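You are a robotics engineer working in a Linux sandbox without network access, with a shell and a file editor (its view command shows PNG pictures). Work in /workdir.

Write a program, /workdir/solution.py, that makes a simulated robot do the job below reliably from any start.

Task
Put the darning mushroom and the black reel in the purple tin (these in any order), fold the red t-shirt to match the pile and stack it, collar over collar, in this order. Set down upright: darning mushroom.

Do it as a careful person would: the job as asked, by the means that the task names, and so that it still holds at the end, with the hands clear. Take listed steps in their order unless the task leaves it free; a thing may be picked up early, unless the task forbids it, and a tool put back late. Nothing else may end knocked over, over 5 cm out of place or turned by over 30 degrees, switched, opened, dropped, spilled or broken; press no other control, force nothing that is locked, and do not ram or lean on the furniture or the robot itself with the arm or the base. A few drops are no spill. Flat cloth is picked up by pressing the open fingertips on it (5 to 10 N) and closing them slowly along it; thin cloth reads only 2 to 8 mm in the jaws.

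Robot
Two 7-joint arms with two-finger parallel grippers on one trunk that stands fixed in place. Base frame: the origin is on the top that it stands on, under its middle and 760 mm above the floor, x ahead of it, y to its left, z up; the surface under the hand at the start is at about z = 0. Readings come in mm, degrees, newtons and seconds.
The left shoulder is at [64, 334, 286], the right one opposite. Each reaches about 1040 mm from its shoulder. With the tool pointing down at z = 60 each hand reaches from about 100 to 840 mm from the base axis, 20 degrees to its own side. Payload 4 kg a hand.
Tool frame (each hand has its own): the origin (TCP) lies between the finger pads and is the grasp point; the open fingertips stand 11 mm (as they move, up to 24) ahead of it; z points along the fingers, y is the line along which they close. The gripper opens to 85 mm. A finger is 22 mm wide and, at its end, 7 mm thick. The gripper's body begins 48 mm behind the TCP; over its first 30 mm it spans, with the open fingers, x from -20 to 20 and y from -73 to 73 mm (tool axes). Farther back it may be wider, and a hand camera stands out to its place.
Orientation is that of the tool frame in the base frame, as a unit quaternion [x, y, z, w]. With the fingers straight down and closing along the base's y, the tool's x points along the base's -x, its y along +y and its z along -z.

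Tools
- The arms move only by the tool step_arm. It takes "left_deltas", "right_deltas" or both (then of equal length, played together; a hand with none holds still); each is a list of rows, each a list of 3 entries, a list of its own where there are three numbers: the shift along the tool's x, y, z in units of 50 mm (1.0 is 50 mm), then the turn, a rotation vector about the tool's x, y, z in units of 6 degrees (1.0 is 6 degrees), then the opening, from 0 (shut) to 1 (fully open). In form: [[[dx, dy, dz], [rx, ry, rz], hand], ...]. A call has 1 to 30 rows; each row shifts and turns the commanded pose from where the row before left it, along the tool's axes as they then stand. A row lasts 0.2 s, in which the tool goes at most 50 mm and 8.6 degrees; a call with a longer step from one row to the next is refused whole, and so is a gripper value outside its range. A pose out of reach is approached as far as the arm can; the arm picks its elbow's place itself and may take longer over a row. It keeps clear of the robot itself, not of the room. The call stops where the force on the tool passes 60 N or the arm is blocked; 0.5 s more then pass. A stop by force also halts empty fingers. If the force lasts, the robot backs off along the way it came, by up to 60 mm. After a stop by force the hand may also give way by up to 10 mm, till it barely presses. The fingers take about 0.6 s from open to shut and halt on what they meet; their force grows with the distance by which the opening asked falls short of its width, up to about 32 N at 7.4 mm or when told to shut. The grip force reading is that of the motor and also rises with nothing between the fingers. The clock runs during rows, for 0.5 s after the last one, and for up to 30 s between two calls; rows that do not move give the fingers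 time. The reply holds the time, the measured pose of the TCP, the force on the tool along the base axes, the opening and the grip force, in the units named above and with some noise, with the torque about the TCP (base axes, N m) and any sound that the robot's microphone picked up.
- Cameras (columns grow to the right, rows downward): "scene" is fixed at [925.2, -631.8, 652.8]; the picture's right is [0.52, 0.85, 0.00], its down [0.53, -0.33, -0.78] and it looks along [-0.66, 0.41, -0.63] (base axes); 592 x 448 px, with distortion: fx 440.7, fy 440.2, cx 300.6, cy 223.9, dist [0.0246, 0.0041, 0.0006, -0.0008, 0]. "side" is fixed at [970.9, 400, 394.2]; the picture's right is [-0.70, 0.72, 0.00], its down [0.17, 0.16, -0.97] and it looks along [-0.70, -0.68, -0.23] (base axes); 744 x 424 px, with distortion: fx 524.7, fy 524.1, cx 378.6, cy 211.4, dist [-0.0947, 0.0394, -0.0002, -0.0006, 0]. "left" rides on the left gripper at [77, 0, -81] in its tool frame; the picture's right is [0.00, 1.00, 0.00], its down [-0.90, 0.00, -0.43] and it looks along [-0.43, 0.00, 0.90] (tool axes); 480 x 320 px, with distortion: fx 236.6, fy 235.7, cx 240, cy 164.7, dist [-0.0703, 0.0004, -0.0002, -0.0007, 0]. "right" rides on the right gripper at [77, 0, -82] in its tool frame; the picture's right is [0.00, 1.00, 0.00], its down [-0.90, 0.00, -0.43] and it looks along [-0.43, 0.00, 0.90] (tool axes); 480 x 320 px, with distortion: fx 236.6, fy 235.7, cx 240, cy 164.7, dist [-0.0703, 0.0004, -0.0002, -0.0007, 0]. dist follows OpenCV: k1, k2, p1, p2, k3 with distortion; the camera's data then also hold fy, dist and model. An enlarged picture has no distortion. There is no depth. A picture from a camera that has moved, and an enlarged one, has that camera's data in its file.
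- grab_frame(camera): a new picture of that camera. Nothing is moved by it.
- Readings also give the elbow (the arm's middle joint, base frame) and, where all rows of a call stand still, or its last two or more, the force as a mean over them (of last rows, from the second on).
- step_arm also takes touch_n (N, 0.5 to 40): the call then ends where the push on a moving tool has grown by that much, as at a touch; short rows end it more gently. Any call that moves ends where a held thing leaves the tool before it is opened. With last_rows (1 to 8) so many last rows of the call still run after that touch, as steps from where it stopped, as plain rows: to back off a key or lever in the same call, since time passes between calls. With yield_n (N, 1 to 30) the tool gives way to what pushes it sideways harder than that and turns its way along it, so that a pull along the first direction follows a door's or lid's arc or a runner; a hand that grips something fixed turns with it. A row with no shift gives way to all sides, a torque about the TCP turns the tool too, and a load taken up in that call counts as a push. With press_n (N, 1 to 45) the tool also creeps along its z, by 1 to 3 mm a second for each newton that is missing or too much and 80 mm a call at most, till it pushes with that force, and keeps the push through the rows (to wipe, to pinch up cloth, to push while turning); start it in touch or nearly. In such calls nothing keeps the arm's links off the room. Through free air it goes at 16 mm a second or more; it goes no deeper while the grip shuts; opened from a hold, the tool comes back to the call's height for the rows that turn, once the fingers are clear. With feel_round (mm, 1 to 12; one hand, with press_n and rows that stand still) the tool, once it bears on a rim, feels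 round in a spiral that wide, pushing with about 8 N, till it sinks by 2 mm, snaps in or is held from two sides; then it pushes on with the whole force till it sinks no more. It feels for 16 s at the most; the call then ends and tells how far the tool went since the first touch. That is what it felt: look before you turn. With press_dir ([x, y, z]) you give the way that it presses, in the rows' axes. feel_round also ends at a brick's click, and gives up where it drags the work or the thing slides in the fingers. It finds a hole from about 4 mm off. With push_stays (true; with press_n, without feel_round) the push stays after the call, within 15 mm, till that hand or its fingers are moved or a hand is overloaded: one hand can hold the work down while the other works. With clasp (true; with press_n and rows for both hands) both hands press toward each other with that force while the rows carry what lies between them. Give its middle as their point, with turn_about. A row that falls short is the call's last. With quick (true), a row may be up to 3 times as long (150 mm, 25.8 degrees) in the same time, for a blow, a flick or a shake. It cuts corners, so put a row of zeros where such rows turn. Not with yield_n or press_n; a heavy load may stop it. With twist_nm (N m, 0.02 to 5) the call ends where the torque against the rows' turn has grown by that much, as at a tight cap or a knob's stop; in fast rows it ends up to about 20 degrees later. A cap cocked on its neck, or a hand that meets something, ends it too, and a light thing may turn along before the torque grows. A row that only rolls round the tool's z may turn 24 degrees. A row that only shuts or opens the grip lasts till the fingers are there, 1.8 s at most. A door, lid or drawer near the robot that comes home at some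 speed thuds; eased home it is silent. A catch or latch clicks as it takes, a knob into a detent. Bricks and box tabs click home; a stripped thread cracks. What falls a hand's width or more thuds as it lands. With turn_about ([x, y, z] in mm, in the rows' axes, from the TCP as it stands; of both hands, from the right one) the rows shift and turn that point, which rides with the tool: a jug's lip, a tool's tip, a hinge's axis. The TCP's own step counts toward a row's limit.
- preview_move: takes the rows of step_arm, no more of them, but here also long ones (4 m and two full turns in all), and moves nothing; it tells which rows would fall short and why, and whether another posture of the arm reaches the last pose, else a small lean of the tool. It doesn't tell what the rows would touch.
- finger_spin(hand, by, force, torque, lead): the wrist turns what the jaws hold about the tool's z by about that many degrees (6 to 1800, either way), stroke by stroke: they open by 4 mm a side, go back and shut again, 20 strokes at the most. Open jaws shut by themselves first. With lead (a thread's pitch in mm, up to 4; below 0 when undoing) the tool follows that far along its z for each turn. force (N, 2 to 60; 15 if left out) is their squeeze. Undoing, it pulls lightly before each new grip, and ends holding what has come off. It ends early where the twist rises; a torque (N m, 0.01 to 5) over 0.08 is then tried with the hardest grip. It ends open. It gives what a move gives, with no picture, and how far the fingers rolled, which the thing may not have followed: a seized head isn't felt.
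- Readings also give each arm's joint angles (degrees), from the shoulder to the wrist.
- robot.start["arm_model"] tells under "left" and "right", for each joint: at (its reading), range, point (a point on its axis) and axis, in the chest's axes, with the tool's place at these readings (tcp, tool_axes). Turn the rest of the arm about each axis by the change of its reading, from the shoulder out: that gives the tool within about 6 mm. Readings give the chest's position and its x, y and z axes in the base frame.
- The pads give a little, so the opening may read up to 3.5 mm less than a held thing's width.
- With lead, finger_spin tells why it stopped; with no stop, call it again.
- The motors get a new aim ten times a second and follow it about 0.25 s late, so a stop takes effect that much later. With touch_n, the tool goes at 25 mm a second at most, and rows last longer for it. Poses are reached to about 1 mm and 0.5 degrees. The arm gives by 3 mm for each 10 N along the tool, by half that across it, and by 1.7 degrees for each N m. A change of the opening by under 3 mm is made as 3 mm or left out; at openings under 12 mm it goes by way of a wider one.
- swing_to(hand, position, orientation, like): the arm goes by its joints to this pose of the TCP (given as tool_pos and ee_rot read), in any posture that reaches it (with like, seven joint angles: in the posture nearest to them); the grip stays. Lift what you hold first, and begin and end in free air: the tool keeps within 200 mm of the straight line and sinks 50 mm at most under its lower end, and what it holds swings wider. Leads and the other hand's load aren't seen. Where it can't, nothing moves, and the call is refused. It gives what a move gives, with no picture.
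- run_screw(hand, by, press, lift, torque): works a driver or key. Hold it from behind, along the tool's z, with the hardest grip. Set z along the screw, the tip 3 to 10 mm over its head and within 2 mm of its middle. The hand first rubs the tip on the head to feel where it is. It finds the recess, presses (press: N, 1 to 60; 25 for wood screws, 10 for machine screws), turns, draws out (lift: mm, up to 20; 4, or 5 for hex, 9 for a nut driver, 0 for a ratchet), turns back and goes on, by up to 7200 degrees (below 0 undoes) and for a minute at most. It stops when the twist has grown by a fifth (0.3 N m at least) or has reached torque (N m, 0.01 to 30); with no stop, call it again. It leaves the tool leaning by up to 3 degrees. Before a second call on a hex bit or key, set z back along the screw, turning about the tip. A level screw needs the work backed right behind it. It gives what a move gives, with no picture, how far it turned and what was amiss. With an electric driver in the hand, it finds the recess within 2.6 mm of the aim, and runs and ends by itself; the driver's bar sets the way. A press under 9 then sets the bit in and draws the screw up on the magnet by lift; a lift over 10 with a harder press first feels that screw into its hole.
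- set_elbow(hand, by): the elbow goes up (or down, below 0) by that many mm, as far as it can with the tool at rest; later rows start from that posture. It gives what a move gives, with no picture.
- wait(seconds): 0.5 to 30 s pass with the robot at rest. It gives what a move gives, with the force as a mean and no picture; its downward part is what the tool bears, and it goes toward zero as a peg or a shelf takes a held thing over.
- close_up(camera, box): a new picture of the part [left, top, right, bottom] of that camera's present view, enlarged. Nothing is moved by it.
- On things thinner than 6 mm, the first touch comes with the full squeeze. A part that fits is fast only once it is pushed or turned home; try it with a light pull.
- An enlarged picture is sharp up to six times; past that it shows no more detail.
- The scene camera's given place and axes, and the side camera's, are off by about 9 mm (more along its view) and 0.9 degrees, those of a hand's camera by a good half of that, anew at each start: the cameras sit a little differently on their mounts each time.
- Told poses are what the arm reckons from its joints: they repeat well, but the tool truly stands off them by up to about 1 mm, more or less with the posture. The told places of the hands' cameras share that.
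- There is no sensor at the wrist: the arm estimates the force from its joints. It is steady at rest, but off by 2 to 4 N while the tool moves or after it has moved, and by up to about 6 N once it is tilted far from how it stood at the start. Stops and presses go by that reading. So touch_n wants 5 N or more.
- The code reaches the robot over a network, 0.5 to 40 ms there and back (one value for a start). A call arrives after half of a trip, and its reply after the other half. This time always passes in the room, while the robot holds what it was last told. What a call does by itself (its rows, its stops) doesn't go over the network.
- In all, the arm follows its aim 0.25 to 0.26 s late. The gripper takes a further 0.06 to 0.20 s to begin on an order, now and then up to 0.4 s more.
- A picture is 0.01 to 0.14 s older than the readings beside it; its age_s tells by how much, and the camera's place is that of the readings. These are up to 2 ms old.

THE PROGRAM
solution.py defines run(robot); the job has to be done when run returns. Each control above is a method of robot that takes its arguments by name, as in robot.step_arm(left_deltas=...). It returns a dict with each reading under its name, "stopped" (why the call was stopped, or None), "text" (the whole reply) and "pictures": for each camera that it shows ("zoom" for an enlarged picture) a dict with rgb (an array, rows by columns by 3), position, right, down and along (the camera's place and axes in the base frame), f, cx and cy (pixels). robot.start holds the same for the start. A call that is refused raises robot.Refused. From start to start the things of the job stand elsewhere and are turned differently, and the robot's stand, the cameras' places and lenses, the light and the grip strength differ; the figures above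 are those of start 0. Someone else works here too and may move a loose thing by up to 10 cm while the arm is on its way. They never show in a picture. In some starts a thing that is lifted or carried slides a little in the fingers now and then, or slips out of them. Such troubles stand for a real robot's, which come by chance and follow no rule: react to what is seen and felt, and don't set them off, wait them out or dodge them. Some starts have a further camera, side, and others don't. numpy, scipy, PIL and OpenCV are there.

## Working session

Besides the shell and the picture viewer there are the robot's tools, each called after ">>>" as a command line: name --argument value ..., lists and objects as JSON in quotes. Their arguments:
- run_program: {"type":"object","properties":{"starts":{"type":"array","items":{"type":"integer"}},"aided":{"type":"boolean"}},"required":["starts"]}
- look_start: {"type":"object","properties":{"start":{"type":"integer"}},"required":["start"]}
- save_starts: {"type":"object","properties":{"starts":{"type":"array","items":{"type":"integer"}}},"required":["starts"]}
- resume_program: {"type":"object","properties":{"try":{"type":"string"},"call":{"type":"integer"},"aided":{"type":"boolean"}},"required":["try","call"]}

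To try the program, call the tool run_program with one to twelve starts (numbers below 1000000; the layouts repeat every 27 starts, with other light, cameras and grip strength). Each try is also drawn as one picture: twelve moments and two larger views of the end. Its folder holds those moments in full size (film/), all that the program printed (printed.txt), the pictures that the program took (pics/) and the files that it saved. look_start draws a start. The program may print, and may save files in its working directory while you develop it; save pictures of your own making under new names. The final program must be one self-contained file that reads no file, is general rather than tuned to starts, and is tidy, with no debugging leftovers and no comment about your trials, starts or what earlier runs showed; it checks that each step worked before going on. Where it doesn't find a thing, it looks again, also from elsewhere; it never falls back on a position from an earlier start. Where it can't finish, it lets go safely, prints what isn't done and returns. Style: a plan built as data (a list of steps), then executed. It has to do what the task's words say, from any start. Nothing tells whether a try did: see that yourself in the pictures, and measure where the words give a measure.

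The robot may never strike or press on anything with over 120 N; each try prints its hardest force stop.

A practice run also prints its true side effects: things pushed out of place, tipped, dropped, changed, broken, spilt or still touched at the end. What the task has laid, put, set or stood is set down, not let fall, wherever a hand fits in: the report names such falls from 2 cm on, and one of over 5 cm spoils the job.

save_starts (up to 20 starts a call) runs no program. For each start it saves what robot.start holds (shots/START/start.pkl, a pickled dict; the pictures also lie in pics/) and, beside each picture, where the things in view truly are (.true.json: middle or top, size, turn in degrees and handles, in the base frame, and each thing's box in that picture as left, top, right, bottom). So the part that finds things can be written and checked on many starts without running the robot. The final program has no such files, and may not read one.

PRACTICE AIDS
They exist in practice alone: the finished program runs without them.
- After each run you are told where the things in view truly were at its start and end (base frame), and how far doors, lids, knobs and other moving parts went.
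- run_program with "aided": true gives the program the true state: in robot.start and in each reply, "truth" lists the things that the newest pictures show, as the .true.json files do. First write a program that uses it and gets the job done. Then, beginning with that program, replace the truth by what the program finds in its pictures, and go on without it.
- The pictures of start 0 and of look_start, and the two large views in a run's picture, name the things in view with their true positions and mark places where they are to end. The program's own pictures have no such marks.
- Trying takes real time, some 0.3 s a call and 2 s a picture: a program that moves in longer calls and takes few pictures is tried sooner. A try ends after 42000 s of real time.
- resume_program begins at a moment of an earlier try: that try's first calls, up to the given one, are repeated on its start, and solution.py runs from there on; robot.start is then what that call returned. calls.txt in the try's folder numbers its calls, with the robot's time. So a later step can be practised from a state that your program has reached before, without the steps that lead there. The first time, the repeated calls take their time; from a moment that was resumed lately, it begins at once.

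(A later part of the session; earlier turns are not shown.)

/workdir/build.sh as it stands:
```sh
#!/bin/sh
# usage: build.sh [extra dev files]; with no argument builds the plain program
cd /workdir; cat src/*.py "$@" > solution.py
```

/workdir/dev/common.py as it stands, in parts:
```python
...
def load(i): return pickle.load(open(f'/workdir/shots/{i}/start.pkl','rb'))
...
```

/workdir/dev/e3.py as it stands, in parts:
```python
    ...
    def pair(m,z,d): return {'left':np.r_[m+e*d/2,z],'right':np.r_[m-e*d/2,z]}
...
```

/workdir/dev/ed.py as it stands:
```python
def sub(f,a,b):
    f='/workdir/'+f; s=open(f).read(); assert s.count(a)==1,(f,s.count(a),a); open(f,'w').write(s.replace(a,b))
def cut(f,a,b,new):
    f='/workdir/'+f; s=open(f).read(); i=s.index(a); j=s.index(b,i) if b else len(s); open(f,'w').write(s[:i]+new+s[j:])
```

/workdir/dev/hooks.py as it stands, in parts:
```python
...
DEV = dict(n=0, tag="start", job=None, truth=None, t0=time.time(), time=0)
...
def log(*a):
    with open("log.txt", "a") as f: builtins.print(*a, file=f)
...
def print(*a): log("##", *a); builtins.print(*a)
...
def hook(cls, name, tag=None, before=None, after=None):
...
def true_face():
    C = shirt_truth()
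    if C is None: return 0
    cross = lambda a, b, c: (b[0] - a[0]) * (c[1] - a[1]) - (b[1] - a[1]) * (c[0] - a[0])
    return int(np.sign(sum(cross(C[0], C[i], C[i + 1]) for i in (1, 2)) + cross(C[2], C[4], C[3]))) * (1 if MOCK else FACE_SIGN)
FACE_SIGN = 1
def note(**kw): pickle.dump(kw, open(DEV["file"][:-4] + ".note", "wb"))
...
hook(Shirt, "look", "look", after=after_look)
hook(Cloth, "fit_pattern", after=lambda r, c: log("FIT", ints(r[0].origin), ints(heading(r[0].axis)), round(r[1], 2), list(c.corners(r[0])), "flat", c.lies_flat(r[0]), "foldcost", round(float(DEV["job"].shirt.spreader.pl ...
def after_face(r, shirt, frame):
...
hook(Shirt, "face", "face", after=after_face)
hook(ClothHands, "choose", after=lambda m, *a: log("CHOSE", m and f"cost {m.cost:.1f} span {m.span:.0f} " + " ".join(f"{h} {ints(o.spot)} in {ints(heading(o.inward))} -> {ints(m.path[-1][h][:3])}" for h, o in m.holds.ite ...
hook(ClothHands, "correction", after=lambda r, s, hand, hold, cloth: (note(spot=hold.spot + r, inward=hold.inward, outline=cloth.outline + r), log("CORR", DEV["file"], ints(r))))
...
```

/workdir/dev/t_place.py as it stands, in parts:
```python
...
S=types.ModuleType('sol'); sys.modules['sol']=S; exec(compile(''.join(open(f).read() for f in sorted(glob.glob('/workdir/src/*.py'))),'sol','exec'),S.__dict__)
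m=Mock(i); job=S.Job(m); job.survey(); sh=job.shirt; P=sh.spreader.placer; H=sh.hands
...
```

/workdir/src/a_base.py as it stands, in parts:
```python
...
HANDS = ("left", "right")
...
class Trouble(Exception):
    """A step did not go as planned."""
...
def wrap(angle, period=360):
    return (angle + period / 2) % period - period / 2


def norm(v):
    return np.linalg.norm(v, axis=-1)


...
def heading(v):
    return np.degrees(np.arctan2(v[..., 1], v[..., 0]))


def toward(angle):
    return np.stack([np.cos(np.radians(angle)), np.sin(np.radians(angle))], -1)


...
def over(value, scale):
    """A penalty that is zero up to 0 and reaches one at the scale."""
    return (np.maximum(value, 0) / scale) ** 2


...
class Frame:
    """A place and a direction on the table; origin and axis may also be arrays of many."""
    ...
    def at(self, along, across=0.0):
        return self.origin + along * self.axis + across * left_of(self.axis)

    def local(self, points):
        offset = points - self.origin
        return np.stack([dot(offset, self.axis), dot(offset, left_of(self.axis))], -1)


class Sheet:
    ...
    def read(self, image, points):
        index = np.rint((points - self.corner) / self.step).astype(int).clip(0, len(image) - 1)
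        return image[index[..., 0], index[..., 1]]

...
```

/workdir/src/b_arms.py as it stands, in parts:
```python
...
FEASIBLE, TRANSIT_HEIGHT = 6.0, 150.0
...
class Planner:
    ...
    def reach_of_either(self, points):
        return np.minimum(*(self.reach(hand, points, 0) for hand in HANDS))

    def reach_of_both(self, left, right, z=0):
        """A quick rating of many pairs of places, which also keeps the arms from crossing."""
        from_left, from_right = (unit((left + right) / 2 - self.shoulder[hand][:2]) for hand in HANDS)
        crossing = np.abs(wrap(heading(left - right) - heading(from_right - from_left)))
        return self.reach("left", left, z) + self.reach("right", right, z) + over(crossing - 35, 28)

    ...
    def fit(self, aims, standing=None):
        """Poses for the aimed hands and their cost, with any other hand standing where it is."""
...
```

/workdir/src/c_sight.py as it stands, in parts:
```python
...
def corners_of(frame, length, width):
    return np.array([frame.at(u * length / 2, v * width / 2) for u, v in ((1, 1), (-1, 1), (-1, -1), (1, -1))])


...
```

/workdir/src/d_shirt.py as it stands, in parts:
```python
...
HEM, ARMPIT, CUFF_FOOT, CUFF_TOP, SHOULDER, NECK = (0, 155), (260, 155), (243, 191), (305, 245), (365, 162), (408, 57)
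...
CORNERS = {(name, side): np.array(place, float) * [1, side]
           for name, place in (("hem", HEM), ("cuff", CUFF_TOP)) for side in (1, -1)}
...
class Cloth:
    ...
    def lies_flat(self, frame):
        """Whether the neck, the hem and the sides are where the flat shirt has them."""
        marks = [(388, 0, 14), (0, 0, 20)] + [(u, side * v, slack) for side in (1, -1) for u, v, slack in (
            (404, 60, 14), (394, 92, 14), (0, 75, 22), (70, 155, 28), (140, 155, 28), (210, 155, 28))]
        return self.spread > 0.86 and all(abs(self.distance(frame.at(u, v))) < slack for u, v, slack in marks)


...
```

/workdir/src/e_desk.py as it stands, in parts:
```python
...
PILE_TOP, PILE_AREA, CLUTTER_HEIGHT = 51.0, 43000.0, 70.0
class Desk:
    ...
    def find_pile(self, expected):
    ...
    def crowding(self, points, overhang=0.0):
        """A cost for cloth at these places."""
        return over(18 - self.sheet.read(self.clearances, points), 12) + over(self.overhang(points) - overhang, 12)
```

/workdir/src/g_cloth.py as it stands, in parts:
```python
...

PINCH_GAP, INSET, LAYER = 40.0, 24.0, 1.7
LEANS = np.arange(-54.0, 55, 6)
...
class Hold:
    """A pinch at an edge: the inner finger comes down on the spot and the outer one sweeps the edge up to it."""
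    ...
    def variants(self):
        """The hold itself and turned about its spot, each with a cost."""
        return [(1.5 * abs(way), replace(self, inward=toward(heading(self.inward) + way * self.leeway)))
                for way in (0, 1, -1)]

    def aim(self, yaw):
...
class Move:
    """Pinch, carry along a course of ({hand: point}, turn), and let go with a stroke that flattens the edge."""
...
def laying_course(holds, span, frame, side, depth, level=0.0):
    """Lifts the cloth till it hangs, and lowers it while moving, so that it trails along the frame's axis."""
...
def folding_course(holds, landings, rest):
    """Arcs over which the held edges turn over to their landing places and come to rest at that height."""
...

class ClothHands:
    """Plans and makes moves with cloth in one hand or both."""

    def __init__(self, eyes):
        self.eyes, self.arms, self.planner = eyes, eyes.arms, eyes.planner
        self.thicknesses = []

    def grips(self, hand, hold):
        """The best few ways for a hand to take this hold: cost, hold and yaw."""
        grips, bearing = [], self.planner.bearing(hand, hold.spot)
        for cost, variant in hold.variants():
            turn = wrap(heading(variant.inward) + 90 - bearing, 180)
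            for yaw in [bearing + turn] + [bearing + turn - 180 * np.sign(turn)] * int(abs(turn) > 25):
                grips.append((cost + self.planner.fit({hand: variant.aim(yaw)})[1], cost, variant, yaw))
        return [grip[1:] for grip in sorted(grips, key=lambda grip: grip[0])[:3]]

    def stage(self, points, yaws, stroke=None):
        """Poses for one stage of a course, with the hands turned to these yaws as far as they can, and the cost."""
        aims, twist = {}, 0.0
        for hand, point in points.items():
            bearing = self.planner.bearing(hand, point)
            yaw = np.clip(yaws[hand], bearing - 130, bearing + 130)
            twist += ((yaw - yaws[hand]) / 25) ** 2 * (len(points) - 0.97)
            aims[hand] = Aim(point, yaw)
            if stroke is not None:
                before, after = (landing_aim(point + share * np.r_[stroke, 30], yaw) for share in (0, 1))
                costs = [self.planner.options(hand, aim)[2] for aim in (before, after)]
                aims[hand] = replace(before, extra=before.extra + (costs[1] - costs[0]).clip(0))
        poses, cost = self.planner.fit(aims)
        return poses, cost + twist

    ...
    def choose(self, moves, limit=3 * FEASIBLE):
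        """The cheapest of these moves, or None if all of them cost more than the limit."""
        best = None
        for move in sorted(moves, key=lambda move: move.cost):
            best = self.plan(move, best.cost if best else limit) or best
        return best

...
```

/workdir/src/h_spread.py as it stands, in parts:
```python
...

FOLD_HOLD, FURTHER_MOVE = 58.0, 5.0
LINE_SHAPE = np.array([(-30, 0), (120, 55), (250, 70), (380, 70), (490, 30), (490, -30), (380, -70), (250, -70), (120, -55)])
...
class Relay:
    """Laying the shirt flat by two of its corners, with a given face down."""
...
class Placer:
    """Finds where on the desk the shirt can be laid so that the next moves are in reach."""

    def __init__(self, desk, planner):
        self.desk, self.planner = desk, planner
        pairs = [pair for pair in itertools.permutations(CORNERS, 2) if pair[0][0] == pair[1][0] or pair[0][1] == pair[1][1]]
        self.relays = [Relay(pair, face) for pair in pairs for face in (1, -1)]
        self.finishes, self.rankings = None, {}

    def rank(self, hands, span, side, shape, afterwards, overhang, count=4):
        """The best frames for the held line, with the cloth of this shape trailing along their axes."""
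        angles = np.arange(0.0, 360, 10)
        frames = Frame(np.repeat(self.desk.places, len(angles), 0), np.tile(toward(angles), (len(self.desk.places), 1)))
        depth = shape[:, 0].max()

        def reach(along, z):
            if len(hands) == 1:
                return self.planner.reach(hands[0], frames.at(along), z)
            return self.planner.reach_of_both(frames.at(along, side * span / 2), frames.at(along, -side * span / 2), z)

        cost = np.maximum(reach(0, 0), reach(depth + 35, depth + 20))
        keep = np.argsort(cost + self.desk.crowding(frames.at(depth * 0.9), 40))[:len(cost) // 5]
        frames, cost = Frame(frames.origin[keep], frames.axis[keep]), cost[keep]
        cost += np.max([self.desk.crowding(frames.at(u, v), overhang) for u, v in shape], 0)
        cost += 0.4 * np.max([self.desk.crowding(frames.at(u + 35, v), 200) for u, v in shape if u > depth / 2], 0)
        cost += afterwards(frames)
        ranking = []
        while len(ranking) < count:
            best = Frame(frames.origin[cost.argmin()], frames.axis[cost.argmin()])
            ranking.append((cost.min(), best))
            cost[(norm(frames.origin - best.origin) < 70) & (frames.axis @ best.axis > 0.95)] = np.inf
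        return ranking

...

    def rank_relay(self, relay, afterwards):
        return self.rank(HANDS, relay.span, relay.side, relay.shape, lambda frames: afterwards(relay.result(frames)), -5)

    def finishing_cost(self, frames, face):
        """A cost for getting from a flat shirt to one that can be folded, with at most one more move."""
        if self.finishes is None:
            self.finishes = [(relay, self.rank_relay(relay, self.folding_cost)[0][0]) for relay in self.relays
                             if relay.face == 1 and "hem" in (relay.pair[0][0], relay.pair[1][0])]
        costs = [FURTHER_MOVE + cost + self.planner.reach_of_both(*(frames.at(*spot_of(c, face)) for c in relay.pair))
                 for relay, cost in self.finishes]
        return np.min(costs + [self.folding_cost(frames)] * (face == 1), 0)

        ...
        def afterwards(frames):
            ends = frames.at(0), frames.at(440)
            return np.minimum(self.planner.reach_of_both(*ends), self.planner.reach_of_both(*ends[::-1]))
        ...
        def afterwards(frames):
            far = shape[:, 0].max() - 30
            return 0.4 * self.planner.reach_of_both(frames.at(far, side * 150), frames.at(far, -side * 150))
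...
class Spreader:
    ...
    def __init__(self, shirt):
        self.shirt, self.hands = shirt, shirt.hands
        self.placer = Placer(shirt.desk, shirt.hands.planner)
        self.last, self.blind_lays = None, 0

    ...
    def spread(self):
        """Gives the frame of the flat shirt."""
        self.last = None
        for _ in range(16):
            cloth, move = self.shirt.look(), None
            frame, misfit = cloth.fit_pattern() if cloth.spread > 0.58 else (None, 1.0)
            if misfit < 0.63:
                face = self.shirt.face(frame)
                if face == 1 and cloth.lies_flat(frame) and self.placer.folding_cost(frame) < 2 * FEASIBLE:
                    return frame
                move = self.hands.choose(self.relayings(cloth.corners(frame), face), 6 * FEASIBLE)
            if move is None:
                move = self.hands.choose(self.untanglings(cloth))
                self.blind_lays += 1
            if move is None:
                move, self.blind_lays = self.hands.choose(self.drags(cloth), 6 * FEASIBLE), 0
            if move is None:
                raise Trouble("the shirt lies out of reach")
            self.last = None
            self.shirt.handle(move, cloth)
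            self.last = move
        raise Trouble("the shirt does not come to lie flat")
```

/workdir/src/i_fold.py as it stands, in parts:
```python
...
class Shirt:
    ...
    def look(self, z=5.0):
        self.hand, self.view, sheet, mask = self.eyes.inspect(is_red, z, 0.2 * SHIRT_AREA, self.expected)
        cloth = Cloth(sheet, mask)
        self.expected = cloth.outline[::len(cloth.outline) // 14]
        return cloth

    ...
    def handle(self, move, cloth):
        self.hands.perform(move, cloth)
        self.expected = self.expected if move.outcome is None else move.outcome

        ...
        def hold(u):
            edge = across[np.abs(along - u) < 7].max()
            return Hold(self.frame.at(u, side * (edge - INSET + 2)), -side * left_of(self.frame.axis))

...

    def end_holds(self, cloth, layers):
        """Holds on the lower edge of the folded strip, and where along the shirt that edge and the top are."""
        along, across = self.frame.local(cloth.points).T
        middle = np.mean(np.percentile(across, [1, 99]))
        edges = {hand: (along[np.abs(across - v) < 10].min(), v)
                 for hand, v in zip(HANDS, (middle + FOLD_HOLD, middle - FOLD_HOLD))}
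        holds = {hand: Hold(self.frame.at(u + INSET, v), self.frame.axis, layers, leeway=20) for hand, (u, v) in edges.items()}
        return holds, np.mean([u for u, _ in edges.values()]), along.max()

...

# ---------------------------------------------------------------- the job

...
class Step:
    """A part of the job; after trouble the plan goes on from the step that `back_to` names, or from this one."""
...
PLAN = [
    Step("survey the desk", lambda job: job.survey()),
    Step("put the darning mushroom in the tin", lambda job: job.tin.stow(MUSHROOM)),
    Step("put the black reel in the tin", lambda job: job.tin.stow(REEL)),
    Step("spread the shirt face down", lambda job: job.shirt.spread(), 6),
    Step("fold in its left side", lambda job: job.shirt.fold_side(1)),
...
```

```bash
cd /workdir; cat > dev/t_map.py <<'E'
exec(open('/workdir/dev/t_place.py').read().split('t=time.time()')[0])
S.FOLD_HOLD=float(sys.argv[2]); pile=job.desk.pile; t=time.time()
def hem(fr):
    holds={h:S.Hold(fr.at(24,w*S.FOLD_HOLD),fr.axis,4,leeway=20) for h,w in zip(S.HANDS,(1,-1))}
    mv=H.choose([S.Move(holds,S.folding_course(holds,{h:fr.at(320,w*S.FOLD_HOLD) for h,w in zip(S.HANDS,(1,-1))},26),28*fr.axis,None)],30)
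    holds={h:S.Hold(fr.at(203,w*S.FOLD_HOLD),fr.axis,8,leeway=20) for h,w in zip(S.HANDS,(1,-1))}
    m2=mv and H.choose([S.Move(holds,S.laying_course(holds,2*S.FOLD_HOLD,S.Frame(pile.at(90),-pile.axis),-1,205,61),28*pile.axis,None)],30)
    return '%2s/%-2s'%tuple(round(x.cost) if x else '-' for x in(mv,m2))
for a in eval(sys.argv[3]):
    print('angle',a)
    for x in eval(sys.argv[4]):
        row=[]
        for y in range(-320,130,60):
            fr=S.Frame(m.D[0]@[x,y]+m.D[1],S.toward(a+45*(m.lay=='B')))
            cr=max(job.desk.crowding(fr.at(u,v),5) for u,v in S.FLAT_SHAPE)
            row.append(hem(fr)+('*' if cr>2 else ' ') if cr<25 else '   .  ')
        print('%4d'%x,' '.join(row))
print(time.time()-t)
E
(OMP_NUM_THREADS=1 python3 dev/t_map.py 1 58 "(-60,-40,-20,0,20,40,60)" "(100,140,180,220)" > /tmp/m1.txt 2>&1 &  OMP_NUM_THREADS=1 python3 dev/t_map.py 1 68 "(-60,-40,-20,0,20,40,60)" "(100,140,180,220)" > /tmp/m0.txt 2>&1; wait); paste -d'|' /tmp/m1.txt /tmp/m0.txt
```

```text
angle -60|angle -60
 100    .      .      .      .      .      .      .      .  | 100    .      .      .      .      .      .      .      .  
 140    .      .      .      .      .   13/7 * 20/3 *    .  | 140    .      .      .      .      .   10/4 * 16/2 *    .  
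 180    .      .      .      .      .    5/4    7/2 *  -/- *| 180    .      .      .      .      .    4/3    6/1 *  -/- *
 220    .      .      .      .      .    4/3 *  3/2 *  -/- *| 220    .      .      .      .      .    3/1 *  3/1 * 27/1 *
angle -40|angle -40
 100    .      .      .      .   14/13*  -/-    -/- *    .  | 100    .      .      .      .   11/9 *  -/-    -/- *    .  
 140    .      .      .      .   10/10* 18/6    -/-      .  | 140    .      .      .      .    7/7 * 15/4    -/-      .  
 180    .      .      .      .    7/7 *  5/4 *  -/- *    .  | 180    .      .      .      .    5/5 *  4/3 *  -/- *    .  
 220    .      .      .      .      .      .      .      .  | 220    .      .      .      .      .      .      .      .  
angle -20|angle -20
 100    .      .      .    -/- * 22/22   -/-    -/- *    .  | 100    .      .      .    -/- * 18/21   -/-    -/- *    .  
 140    .      .      .    -/- *  -/-    -/-    -/- *    .  | 140    .      .      .   28/15* 28/15   -/-    -/- *    .  
 180    .      .      .   20/14* 23/10*  -/- *  -/- *    .  | 180    .      .      .   17/10* 21/8 * 28/12* 30/18*    .  
 220    .      .      .      .      .      .      .      .  | 220    .      .      .      .      .      .      .      .  
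angle 0|angle 0
 100    .      .    -/- *  -/- *  -/- *    .      .      .  | 100    .      .    -/- *  -/- *  -/- *    .      .      .  
 140    .      .    -/- *  -/-    -/- *    .      .      .  | 140    .      .    -/- *  -/-    -/- *    .      .      .  
 180    .      .   30/3 *  -/- *  -/- *    .      .      .  | 180    .      .   27/3 *  -/- * 30/26*    .      .      .  
 220    .      .      .      .      .      .      .      .  | 220    .      .      .      .      .      .      .      .  
angle 20|angle 20
 100  -/- *  -/-    -/-    -/- *    .      .      .      .  | 100  -/- *  -/-    -/-    -/- *    .      .      .      .  
 140  -/- *  -/-    8/3   10/3 *    .      .      .      .  | 140  -/- *  -/-    8/4    8/3 *    .      .      .      .  
 180  -/- *  -/- *  3/3 *  5/3 *    .      .      .      .  | 180  -/- *  -/- *  4/3 *  4/3 *    .      .      .      .  
 220    .      .      .      .      .      .      .      .  | 220    .      .      .      .      .      .      .      .  
angle 40|angle 40
 100  -/- *  8/3    8/3 *    .      .      .      .      .  | 100  -/- *  7/2    6/3 *    .      .      .      .      .  
 140  -/- *  8/3    4/3 *    .      .      .      .      .  | 140  -/- *  6/2    3/2 *    .      .      .      .      .  
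 180  -/- *  2/3 *  2/3 *    .      .      .      .      .  | 180  -/- *  3/2 *  1/2 *    .      .      .      .      .  
 220 19/3 *  1/3 *  2/3 *    .      .      .      .      .  | 220 22/2 *  1/2 *  1/2 *    .      .      .      .      .  
angle 60|angle 60
 100 26/4 *  7/3 *  5/4 *    .      .      .      .      .  | 100  -/- *  5/2 *  5/3 *    .      .      .      .      .  
 140  -/- *  5/3    3/3 *    .      .      .      .      .  | 140  -/- *  3/2    2/2 *    .      .      .      .      .  
 180 21/3    4/3    2/3 *    .      .      .      .      .  | 180  -/-    5/2    1/2 *    .      .      .      .      .  
 220 11/3 *  4/3 *  2/3 *    .      .      .      .      .  | 220 10/2 *  4/2 *  1/2 *    .      .      .      .      .  
10.288346290588379|10.828115940093994
```

```bash
cd /workdir; python3 - <<'E'
import sys; sys.path.insert(0,'dev')
from ed import *
cut('src/g_cloth.py','    def grips(self','    def stage(','''    def grips(self, hand, hold):
        """The best few ways for a hand to take this hold, with its camera on either side: cost, hold and yaw."""
        grips, bearing = [], self.planner.bearing(hand, hold.spot)
        for side in (90, -90):
            options = []
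            for cost, variant in hold.variants():
                yaw = bearing + wrap(heading(variant.inward) + side - bearing)
                options.append((cost + self.planner.fit({hand: variant.aim(yaw)})[1], cost, variant, yaw))
            grips += sorted(options, key=lambda option: option[0])[:2]
        grips.sort(key=lambda grip: grip[0])
        return [grip[1:] for grip in grips if grip[0] < grips[0][0] + 4 * FEASIBLE]

''')
E
(OMP_NUM_THREADS=1 python3 dev/t_map.py 1 64 "(-60,-40,-20,0,20,40,60,80)" "(100,140,180,220)" > /tmp/m1.txt 2>&1 &  OMP_NUM_THREADS=1 python3 dev/t_map.py 0 64 "(-80,-60,-40,-20,0,20,40,60)" "(20,80,140,200)" > /tmp/m0.txt 2>&1; wait); paste -d'|' /tmp/m1.txt /tmp/m0.txt
```

```text
angle -60|angle -80
 100    .      .      .      .      .      .      .      .  |  20    .      .      .      .      .      .      .      .  
 140    .      .      .      .      .   11/5 * 17/2 *    .  |  80    .      .    -/- *  -/- *  -/-    -/- *  -/- *  -/- *
 180    .      .      .      .      .    4/3    7/1 *  -/- *| 140    .      .      .    -/- *  -/-    -/-    -/-    -/-  
 220    .      .      .      .      .    3/2 *  3/1 * 29/1 *| 200    .      .      .    -/- *  -/- *  -/-    -/-    -/-  
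angle -40|angle -60
 100    .      .      .      .   13/9 *  -/-    -/- *    .  |  20    .      .    -/- *  -/- *  -/- *  -/- * 24/2 *  -/- *
 140    .      .      .      .    6/6 * 15/3    -/-      .  |  80    .      .    -/- *  -/- *  -/-    -/-   17/2   24/1 *
 180    .      .      .      .    5/4 *  4/3 * 21/2 *    .  | 140    .      .      .    -/- *  -/-    -/-   16/3   27/1 *
 220    .      .      .      .      .      .      .      .  | 200    .      .      .      .    -/- *  -/-   19/3   28/2 *
angle -20|angle -40
 100    .      .      .   20/12* 20/8    -/-    -/- *    .  |  20    .      .    -/- *  -/- * 25/4 * 11/2 *  8/1 * 26/1 *
 140    .      .      .   16/9 * 10/6   22/4    -/- *    .  |  80    .      .      .    -/- * 21/4    8/1    3/1 *    .  
 180    .      .      .   13/6 *  7/4 * 11/4 *  -/- *    .  | 140    .      .      .    -/- * 23/3 *  9/1    4/1 *    .  
 220    .      .      .      .      .      .      .      .  | 200    .      .      .      .   26/4 * 11/1 *  5/1 *    .  
angle 0|angle -20
 100    .      .    -/- *  -/- *  -/- *    .      .      .  |  20    .    -/- * 27/10*  9/4    3/2    2/1    2/1 *    .  
 140    .      .    -/- *  -/-    -/- *    .      .      .  |  80    .      .   27/8 *  9/4    3/1    2/1    1/1 *    .  
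 180    .      .   14/3 * 26/3 * 25/4 *    .      .      .  | 140    .      .      .   11/3 *  4/2    2/1    1/1 *    .  
 220    .      .      .      .      .      .      .      .  | 200    .      .      .   14/3 *  6/2 *  3/1 *  3/1 *    .  
angle 20|angle 0
 100  -/- *  -/-    -/-   24/3 *    .      .      .      .  |  20    .    -/- * 11/5 *  5/2    3/1 *    .      .      .  
 140  -/- *  -/-    8/3    8/3 *    .      .      .      .  |  80    .      .    9/3 *  4/1    2/1 *    .      .      .  
 180  -/- * 29/3 *  5/2 *  4/3 *    .      .      .      .  | 140    .      .    7/3 *  4/1    3/1 *    .      .      .  
 220    .      .      .      .      .      .      .      .  | 200    .   22/8 *  7/2 *  4/1 *  3/1 *  3/1 *    .      .  
angle 40|angle 20
 100  -/- *  8/2    6/2 *    .      .      .      .      .  |  20  -/- *  -/-    -/-   11/3 *    .      .      .      .  
 140  -/- *  6/2    3/3 *    .      .      .      .      .  |  80  -/- *  -/-   14/3    5/2 *    .      .      .      .  
 180  -/- *  3/3 *  1/3 *    .      .      .      .      .  | 140  -/- * 27/4    9/3    5/1 *    .      .      .      .  
 220 17/2 *  1/2 *  1/2 *    .      .      .      .      .  | 200  -/- * 19/4 *  7/2 *  6/1 *    .      .      .      .  
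angle 60|angle 40
 100 24/3 *  6/2 *  5/4 *    .      .      .      .      .  |  20  -/- *  -/- *  -/- *    .      .      .      .      .  
 140 26/2 *  4/2    2/2 *    .      .      .      .      .  |  80  -/-    -/-    -/- *    .      .      .      .      .  
 180 28/2    5/2    1/2 *    .      .      .      .      .  | 140  -/-    -/-    -/- *    .      .      .      .      .  
 220 11/2 *  4/2 *  1/2 *    .      .      .      .      .  | 200  -/- *  -/- * 22/3 *    .      .      .      .      .  
angle 80|angle 60
 100    .      .      .      .      .      .      .      .  |  20  -/- *  -/- *  -/- *    .      .      .      .      .  
 140    .      .      .      .      .      .      .      .  |  80  -/-    -/-    -/- *    .      .      .      .      .  
 180    .    9/2 *    .      .      .      .      .      .  | 140  -/-    -/-    -/- *    .      .      .      .      .  
 220  7/3 *  4/2      .      .      .      .      .      .  | 200  -/-    -/-    -/- *    .      .      .      .      .  
16.421578407287598|21.027583599090576
```

```bash
cd /workdir; python3 - <<'E'
import pickle,glob,numpy as np
for st in (23,16,7):
    fs=sorted(glob.glob(f'runs/007_start{st}/*.pkl'))
    for f in fs:
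        if 'flat' in f or 'diag' in f:
            p=pickle.load(open(f,'rb'))
            t=[t for t in (p.get('truth') or []) if t['name']=='red t-shirt']
            if not t: continue
            C=np.array(t[0]['own_corners']+[t[0]['neck']],float)
            cross = lambda a, b, c: (b[0] - a[0]) * (c[1] - a[1]) - (b[1] - a[1]) * (c[0] - a[0])
            print(f,int(np.sign(sum(cross(C[0], C[i], C[i + 1]) for i in (1, 2)) + cross(C[2], C[4], C[3]))),{k:v for k,v in t[0].items() if k not in('own_corners','neck','box','name','centre','size')})
E
```

```text
runs/007_start23/p016_diag_scene.pkl -1 {'corners': [[180.0, 125.0, 10.0], [290.0, -343.0, 24.0], [574.0, -148.0, 1.0], [394.0, 118.0, 2.0]], 'top_z': 27.0, 'lies_open': 0.72}
runs/007_start23/p017_diag_left.pkl -1 {'corners': [[180.0, 125.0, 10.0], [290.0, -343.0, 24.0], [574.0, -148.0, 1.0], [394.0, 118.0, 2.0]], 'top_z': 27.0, 'lies_open': 0.72}
runs/007_start23/p018_diag_right.pkl -1 {'corners': [[180.0, 125.0, 10.0], [290.0, -343.0, 24.0], [574.0, -148.0, 1.0], [394.0, 118.0, 2.0]], 'top_z': 27.0, 'lies_open': 0.72}
runs/007_start23/p033_flat_scene.pkl 1 {'corners': [[113.0, 47.0, 16.0], [205.0, -285.0, 23.0], [473.0, -273.0, 5.0], [541.0, 59.0, 6.0]], 'top_z': 33.0, 'lies_open': 0.87}
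runs/007_start23/p034_flat_left.pkl 1 {'corners': [[113.0, 47.0, 16.0], [205.0, -285.0, 23.0], [473.0, -273.0, 5.0], [541.0, 59.0, 6.0]], 'top_z': 33.0, 'lies_open': 0.87}
runs/007_start23/p035_flat_right.pkl 1 {'corners': [[113.0, 47.0, 16.0], [205.0, -285.0, 23.0], [473.0, -273.0, 5.0], [541.0, 59.0, 6.0]], 'top_z': 33.0, 'lies_open': 0.87}
runs/007_start16/p016_diag_scene.pkl -1 {'corners': [[179.0, 137.0, 3.0], [284.0, -342.0, 9.0], [574.0, -151.0, 1.0], [402.0, 119.0, 2.0]], 'top_z': 25.0, 'lies_open': 0.7}
runs/007_start16/p017_diag_left.pkl -1 {'corners': [[179.0, 137.0, 3.0], [284.0, -342.0, 9.0], [574.0, -151.0, 1.0], [402.0, 119.0, 2.0]], 'top_z': 25.0, 'lies_open': 0.7}
runs/007_start16/p018_diag_right.pkl -1 {'corners': [[179.0, 137.0, 3.0], [284.0, -342.0, 9.0], [574.0, -151.0, 1.0], [402.0, 119.0, 2.0]], 'top_z': 25.0, 'lies_open': 0.7}
runs/007_start16/p033_flat_scene.pkl 1 {'corners': [[119.0, 52.0, 20.0], [200.0, -269.0, 7.0], [456.0, -284.0, 8.0], [538.0, 47.0, 2.0]], 'top_z': 35.0, 'lies_open': 0.84}
runs/007_start16/p034_flat_left.pkl 1 {'corners': [[119.0, 52.0, 20.0], [200.0, -269.0, 7.0], [456.0, -284.0, 8.0], [538.0, 47.0, 2.0]], 'top_z': 35.0, 'lies_open': 0.84}
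runs/007_start16/p035_flat_right.pkl 1 {'corners': [[119.0, 52.0, 20.0], [200.0, -269.0, 7.0], [456.0, -284.0, 8.0], [538.0, 47.0, 2.0]], 'top_z': 35.0, 'lies_open': 0.84}
runs/007_start7/p016_diag_scene.pkl 1 {'corners': [[203.0, 95.0, 9.0], [257.0, -282.0, 18.0], [444.0, -235.0, 16.0], [248.0, 90.0, 7.0]], 'top_z': 38.0, 'lies_open': 0.5}
runs/007_start7/p017_diag_left.pkl 1 {'corners': [[203.0, 95.0, 9.0], [257.0, -282.0, 18.0], [444.0, -235.0, 16.0], [248.0, 90.0, 7.0]], 'top_z': 38.0, 'lies_open': 0.5}
runs/007_start7/p018_diag_right.pkl 1 {'corners': [[203.0, 95.0, 9.0], [257.0, -282.0, 18.0], [444.0, -235.0, 16.0], [248.0, 90.0, 7.0]], 'top_z': 38.0, 'lies_open': 0.5}
runs/007_start7/p033_flat_scene.pkl 1 {'corners': [[203.0, 95.0, 9.0], [257.0, -282.0, 18.0], [444.0, -235.0, 16.0], [248.0, 90.0, 7.0]], 'top_z': 38.0, 'lies_open': 0.5}
runs/007_start7/p034_flat_left.pkl 1 {'corners': [[203.0, 95.0, 9.0], [257.0, -282.0, 18.0], [444.0, -235.0, 16.0], [248.0, 90.0, 7.0]], 'top_z': 38.0, 'lies_open': 0.5}
runs/007_start7/p035_flat_right.pkl 1 {'corners': [[203.0, 95.0, 9.0], [257.0, -282.0, 18.0], [444.0, -235.0, 16.0], [248.0, 90.0, 7.0]], 'top_z': 38.0, 'lies_open': 0.5}
```

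```bash
cd /workdir; ls runs/008_start23 runs/009_start16 | head -60; BOX="(100,620,-400,200)" python3 dev/see.py 1.0 3 'runs/007_start23/p03[45]*pkl' 'runs/007_start23/p017*pkl' 'runs/007_start16/p03[45]*pkl' 'runs/007_start16/p017*pkl'
```

```text
runs/008_start23:
calls.txt
film
film.png
printed.txt
solution.py

runs/009_start16:
calls.txt
film
film.png
printed.txt
solution.py
```

View /workdir/view/a.png

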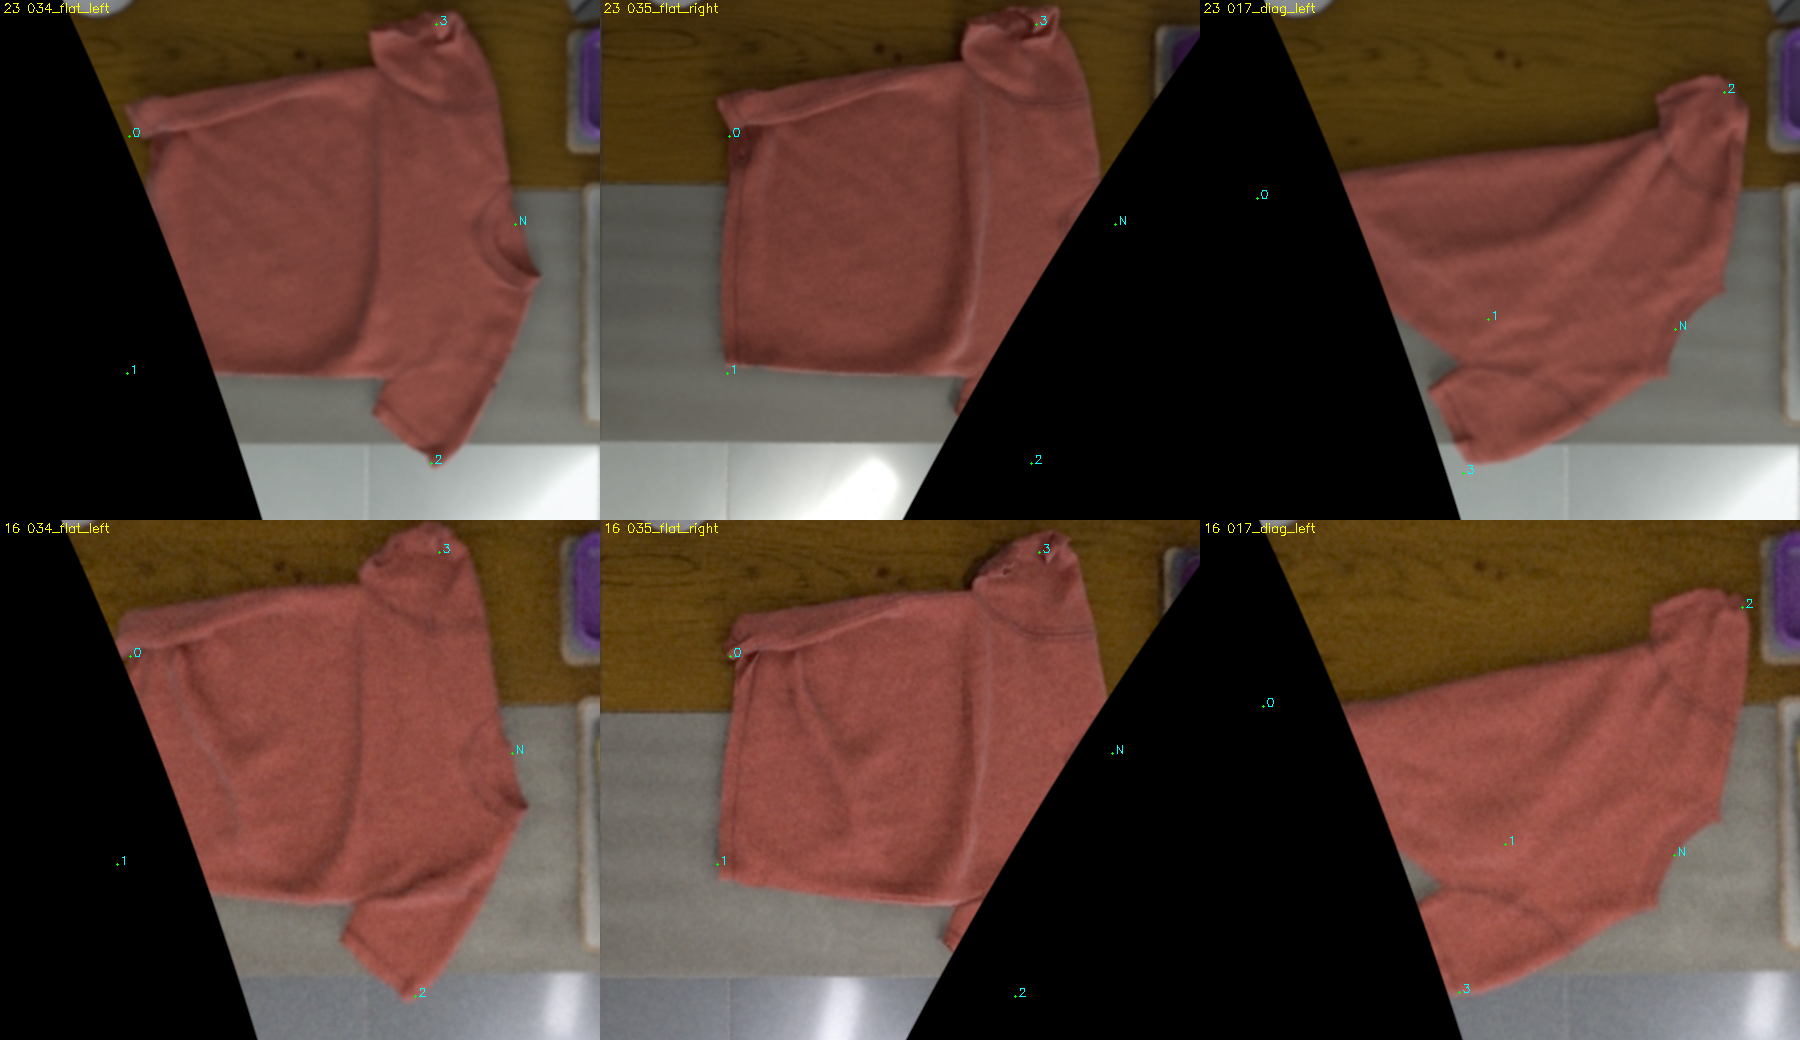

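```bash
cd /workdir; sed -i 's/^FACE_SIGN = 1/FACE_SIGN = -1/' dev/hooks.py; python3 - <<'E'
import sys; sys.path.insert(0,'dev')
from ed import *
sub('src/h_spread.py','FOLD_HOLD, FURTHER_MOVE = 58.0, 5.0','FURTHER_MOVE = 5.0')
sub('src/g_cloth.py','PINCH_GAP, INSET, LAYER = 40.0, 24.0, 1.7','PINCH_GAP, INSET, LAYER, FOLD_HOLD = 40.0, 24.0, 1.7, 64.0')
sub('src/g_cloth.py','class ClothHands:','''def end_holds(frame, edges, layers):
    """Holds for both hands on the lower edge of the folded shirt, which they meet this far along its frame."""
    return {hand: Hold(frame.at(edge + INSET, side * FOLD_HOLD), frame.axis, layers, leeway=20)
            for hand, edge, side in zip(HANDS, edges, (1, -1))}


def hem_move(frame, edges, crease):
    """Turns the hem over toward the collar."""
    holds = end_holds(frame, edges, 4)
    landings = {hand: frame.at(2 * crease - edge - INSET - 14, side * FOLD_HOLD)
                for hand, edge, side in zip(HANDS, edges, (1, -1))}
    return Move(holds, folding_course(holds, landings, 26), 28 * frame.axis, None)


def stack_move(frame, edges, top, desk):
    """Lifts the folded shirt by its crease and lays it on the pile, collar end first, which turns it face up."""
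    holds, length, pile = end_holds(frame, edges, 8), top - np.mean(edges), desk.pile
    line = Frame(pile.at(length / 2 - INSET), -pile.axis)
    course = laying_course(holds, 2 * FOLD_HOLD, line, -1, length - INSET, PILE_TOP + 10)
    return Move(holds, course, 28 * pile.axis, corners_of(pile, *desk.pile_size))


class ClothHands:''')
cut('src/i_fold.py','    def end_holds(self','# ---------------------------------------------------------------- the job','''    def strip(self, cloth):
        """Centres the frame on the folded strip; gives where along it the hands meet its lower edge, and its top."""
        self.frame = Frame(self.frame.at(0, np.mean(np.percentile(self.frame.local(cloth.points)[:, 1], [1, 99]))),
                           self.frame.axis)
        along, across = self.frame.local(cloth.points).T
        return [along[np.abs(across - side * FOLD_HOLD) < 10].min() for side in (1, -1)], along.max()

    def fold_hem(self):
        cloth = self.look(8)
        edges, top = self.strip(cloth)
        move = self.hands.choose([hem_move(self.frame, edges, top - self.desk.pile_size[0])], 6 * FEASIBLE)
        if move is None:
            raise Trouble("the hem lies out of reach")
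        self.handle(move, cloth)

    def stack(self):
        self.desk.find_pile(corners_of(self.desk.pile, *self.desk.pile_size))
        cloth = self.look(12)
        edges, top = self.strip(cloth)
        move = self.hands.choose([stack_move(self.frame, edges, top, self.desk)], 6 * FEASIBLE)
        if move is None:
            raise Trouble("the folded shirt cannot be carried to the pile")
        self.handle(move, cloth)
        self.look(PILE_TOP + 15)


''')
cut('src/h_spread.py','    def __init__(self, desk, planner):','    def rank(self','''    def __init__(self, desk, hands):
        self.desk, self.hands, self.planner = desk, hands, hands.planner
        pairs = [(a, b) for a, b in itertools.permutations(CORNERS, 2) if a[0] == b[0] or a[1] == b[1]]
        self.relays = [Relay(pair, face) for pair in pairs for face in (1, -1)]
        axes = toward(np.arange(0.0, 360, 10))
        self.frames = Frame(np.repeat(desk.places, len(axes), 0), np.tile(axes, (len(desk.places), 1)))
        self.samples, self.rankings = self.sample_folds(), {}
        self.finishes = [(relay, self.rank_relay(relay, self.folding_cost)[0][0]) for relay in self.relays
                         if relay.face == 1 and "hem" in (relay.pair[0][0], relay.pair[1][0])]

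    @staticmethod
    def spaced(frames, cost, count, distance, angle):
        """The cheapest frames, with their costs, that differ by that distance or that angle."""
        cost, chosen = cost.copy(), []
        while len(chosen) < count and cost.min() < np.inf:
            best = Frame(frames.origin[cost.argmin()], frames.axis[cost.argmin()])
            chosen.append((cost.min(), best))
            cost[(norm(frames.origin - best.origin) < distance) & (frames.axis @ best.axis > toward(angle)[0])] = np.inf
        return chosen

''')
cut('src/h_spread.py','        angles = np.arange(0.0, 360, 10)\n        frames = Frame(np.repeat(self.desk.places','        def reach(along','''        frames, depth = self.frames, shape[:, 0].max()

''')
cut('src/h_spread.py','        cost += afterwards(frames)','    def rank_relay','''        return self.spaced(frames, cost + afterwards(frames), count, 70, 18)

    def side_cost(self, frames):
        """A cost for folding in the sides of a shirt that lies in these frames."""
        return np.max([self.planner.reach_of_either(frames.at(u, side * v)) + self.desk.crowding(frames.at(u, side * v), 5)
                       for side in (1, -1) for u, v in ((10, 150), (305, 235))], 0)

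    def end_cost(self, frame):
        """The cost of folding up the hem of a shirt in this frame and of stacking it."""
        crease = NECK[0] - self.desk.pile_size[0]
        moves = (self.hands.choose([move]) for move in (
            hem_move(frame, (0, 0), crease), stack_move(frame, (crease, crease), NECK[0], self.desk)))
        return max(move.cost if move else 3 * FEASIBLE for move in moves)

    def sample_folds(self):
        frames = self.frames
        ends = [self.planner.reach_of_both(frames.at(u, FOLD_HOLD), frames.at(u, -FOLD_HOLD)) for u in (20, 325)]
        turn = np.abs(wrap(heading(frames.axis) - heading(self.desk.pile.axis)))
        rough = self.side_cost(frames) + np.max(ends, 0) + over(turn - 70, 22) + self.desk.crowding(frames.at(400), 30)
        return [(self.end_cost(frame), frame) for cost, frame in self.spaced(frames, rough, 70, 45, 15) if cost < 14]

    def folding_cost(self, frames):
        """A cost for folding and stacking a shirt that lies face down in these frames, from the samples around."""
        weights = np.array([np.exp(-(norm(frames.origin - frame.origin) / 42) ** 2
                                   - (norm(frames.axis - frame.axis) / 0.26) ** 2) for _, frame in self.samples])
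        costs = np.array([cost for cost, _ in self.samples])
        return self.side_cost(frames) + (costs @ weights + 0.05 * 5 * FEASIBLE) / (weights.sum(0) + 0.05)

''')
cut('src/h_spread.py','        if self.finishes is None:','        costs = [FURTHER','')
sub('src/h_spread.py','Placer(shirt.desk, shirt.hands.planner)','Placer(shirt.desk, shirt.hands)')
sub('src/h_spread.py','if face == 1 and cloth.lies_flat(frame) and self.placer.folding_cost(frame) < 2 * FEASIBLE:','''if face == 1 and cloth.lies_flat(frame) and max(
                        self.placer.side_cost(frame), self.placer.end_cost(frame)) < 2.5 * FEASIBLE:''')
sub('dev/hooks.py','hook(ClothHands, "choose", after=lambda m, *a: log(','hook(Placer, "end_cost", "rate")\nhook(ClothHands, "choose", after=lambda m, *a: DEV["tag"] != "rate" and log(')
sub('dev/hooks.py','round(float(DEV["job"].shirt.spreader.placer.folding_cost(r[0])), 1)','[round(float(f(r[0])), 1) for f in (DEV["job"].shirt.spreader.placer.side_cost, DEV["job"].shirt.spreader.placer.end_cost)]')
E
(OMP_NUM_THREADS=1 python3 dev/t_place.py 1 > /tmp/m1.txt 2>&1 &  OMP_NUM_THREADS=1 python3 dev/t_place.py 0 > /tmp/m0.txt 2>&1; wait); cat /tmp/m1.txt /tmp/m0.txt | sed 's/np.float64//g'
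```

```text
h+1 h-1 f+1 rank 9.5 lay 3 held [132, -246] 50 shirt [121, -259] 50 quick 7.2 side[7|2 0] side[1|0 0] hem,stack [6, 2]
h+1 h-1 f-1 rank 13.2 lay 2 held [492, -150] 170 shirt [509, -153] 170 quick 30.0 
h+1 c+1 f+1 rank 14.0 lay 2 held [468, -222] 160 shirt [418, 13] -126 quick 26.3 
h+1 c+1 f-1 rank 12.0 lay 7 held [84, -30] -20 shirt [274, 117] -94 quick 15.0 
h-1 h+1 f+1 rank 14.3 lay 2 held [396, -318] 110 shirt [402, -334] 110 quick 30.0 
h-1 h+1 f-1 rank 12.2 lay 1 held [156, -246] 30 shirt [142, -255] 30 quick 10.9 
h-1 c-1 f+1 rank 6.6 lay 3 held [132, -78] -20 shirt [322, 69] -94 quick 5.9 side[0|0 0] side[8|0 2] hem,stack [4, 1]
h-1 c-1 f-1 rank 13.4 lay 2 held [468, -222] 160 shirt [418, 13] -126 quick 26.3 
c+1 h+1 f+1 rank 6.2 lay 7 held [108, -6] -20 shirt [159, -242] 54 quick 5.3 side[4|0 2] side[1|0 0] hem,stack [5, 2]
c+1 h+1 f-1 rank 14.6 lay 2 held [372, -318] 110 shirt [137, -268] 36 quick 10.1 
c+1 c-1 f+1 rank 18.0 lay 42 held [300, -6] -130 shirt [106, -238] 50 quick 7.1 side[29|5 0] side[1|0 0] hem,stack [5, 2]
c+1 c-1 f-1 rank 21.7 lay 6 held [204, -30] -50 shirt [399, -262] 130 quick 30.0 
c-1 h-1 f+1 rank 13.0 lay 1 held [396, -294] 110 shirt [161, -244] 36 quick 7.7 side[4|2 2] side[2|0 0] hem,stack [3, 2]
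c-1 h-1 f-1 rank 11.6 lay 1 held [156, -222] 30 shirt [369, -335] 104 quick 30.1 
c-1 c+1 f+1 rank 23.0 lay 13 held [228, -222] 70 shirt [332, 62] -110 quick 8.9 side[0|0 0] side[11|0 0] hem,stack [9, 1]
c-1 c+1 f-1 rank 22.4 lay 42 held [300, -6] -130 shirt [106, -238] 50 quick 7.1 
7.896496057510376
left [((0.2), [300, -366], 70), ((0.2), [420, -366], 110)]
right [((0.1), [372, 114], -80), ((0.1), [468, -390], 110)]
460 1 [((0.3), [204, -150], 10), ((0.6), [204, -150], -10)]
460 -1 [((0.1), [468, -102], -170), ((0.3), [492, -174], -180)]
290 1 [((1.5), [60, -30], -30), ((3.2), [84, -102], 0)]
290 -1 [((7.4), [492, -126], 170), ((7.5), [348, -390], 100)]
h+1 h-1 f+1 rank 5.2 lay 3 held [98, -33] -15 shirt [82, -28] -15 quick 3.4 side[12|2 2] side[80|0 0] hem,stack [2, 1]
h+1 h-1 f-1 rank 13.2 lay 4 held [454, -219] 155 shirt [470, -227] 155 quick 30.4 
h+1 c+1 f+1 rank 14.9 lay 3 held [438, -203] 155 shirt [408, 36] -131 quick 30.3 
h+1 c+1 f-1 rank 26.2 lay 3 held [47, -16] -25 shirt [249, 115] -99 quick 18.5 
h-1 h+1 f+1 rank 25.6 lay 3 held [454, -186] 165 shirt [471, -190] 165 quick 30.4 
h-1 h+1 f-1 rank 24.7 lay 5 held [30, 35] -25 shirt [15, 42] -25 quick 9.0 
h-1 c-1 f+1 rank 12.6 lay 4 held [30, -33] -15 shirt [206, 131] -89 quick 18.4 
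h-1 c-1 f-1 rank 16.4 lay 7 held [302, -236] 115 shirt [432, -35] -171 quick 30.1 
c+1 h+1 f+1 rank 25.6 lay 8 held [183, 18] -35 shirt [171, -222] 39 quick 17.0 
c+1 h+1 f-1 rank 23.5 lay 5 held [488, -16] -165 shirt [418, -246] 121 quick 30.2 
c+1 c-1 f+1 rank 15.2 lay 7 held [370, -135] 155 shirt [95, -7] -25 quick 3.8 side[9|2 0] side[58|0 0] hem,stack [2, 1]
c+1 c-1 f-1 rank 22.5 lay 3 held [81, -84] -25 shirt [355, -212] 155 quick 30.1 
c-1 h-1 f+1 rank 31.0 lay 2 held [421, -186] 145 shirt [199, -279] 71 quick 30.1 
c-1 h-1 f-1 rank 28.7 lay 2 held [166, -169] 35 shirt [387, -262] 109 quick 30.2 
c-1 c+1 f+1 rank 34.1 lay 2 held [132, -101] -15 shirt [424, -179] 165 quick 30.2 
c-1 c+1 f-1 rank 35.6 lay 20 held [421, -84] 165 shirt [128, -5] -15 quick 3.6 
4.70913028717041
left [((0.9), [-4, 35], 5), ((1.6), [13, 120], -15)]
right [((0.1), [471, 103], -155), ((0.2), [-21, -253], 45)]
460 1 [((1.6), [81, -84], -25), ((1.9), [166, -101], -15)]
460 -1 [((0.3), [370, -169], 145), ((0.4), [302, -203], 135)]
290 1 [((2.6), [30, -33], -15), ((3.5), [-4, -101], -15)]
290 -1 [((3.2), [438, -236], 155), ((5.1), [471, -169], 165)]
```

```bash
cd /workdir; cat > dev/x2.py <<'E'
def shows_front(view, frame): return true_face() == -1
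PLAN[3:] = [Step("look", lambda job: job.shirt.look())]
E
./build.sh dev/hooks.py dev/x2.py; OMP_NUM_THREADS=1 python3 dev/mock.py 11
```

```text
all steps are done
sim 57 calls 26 wall 15 {'short': 0, 'near': np.float64(158.65635035109256)}
```

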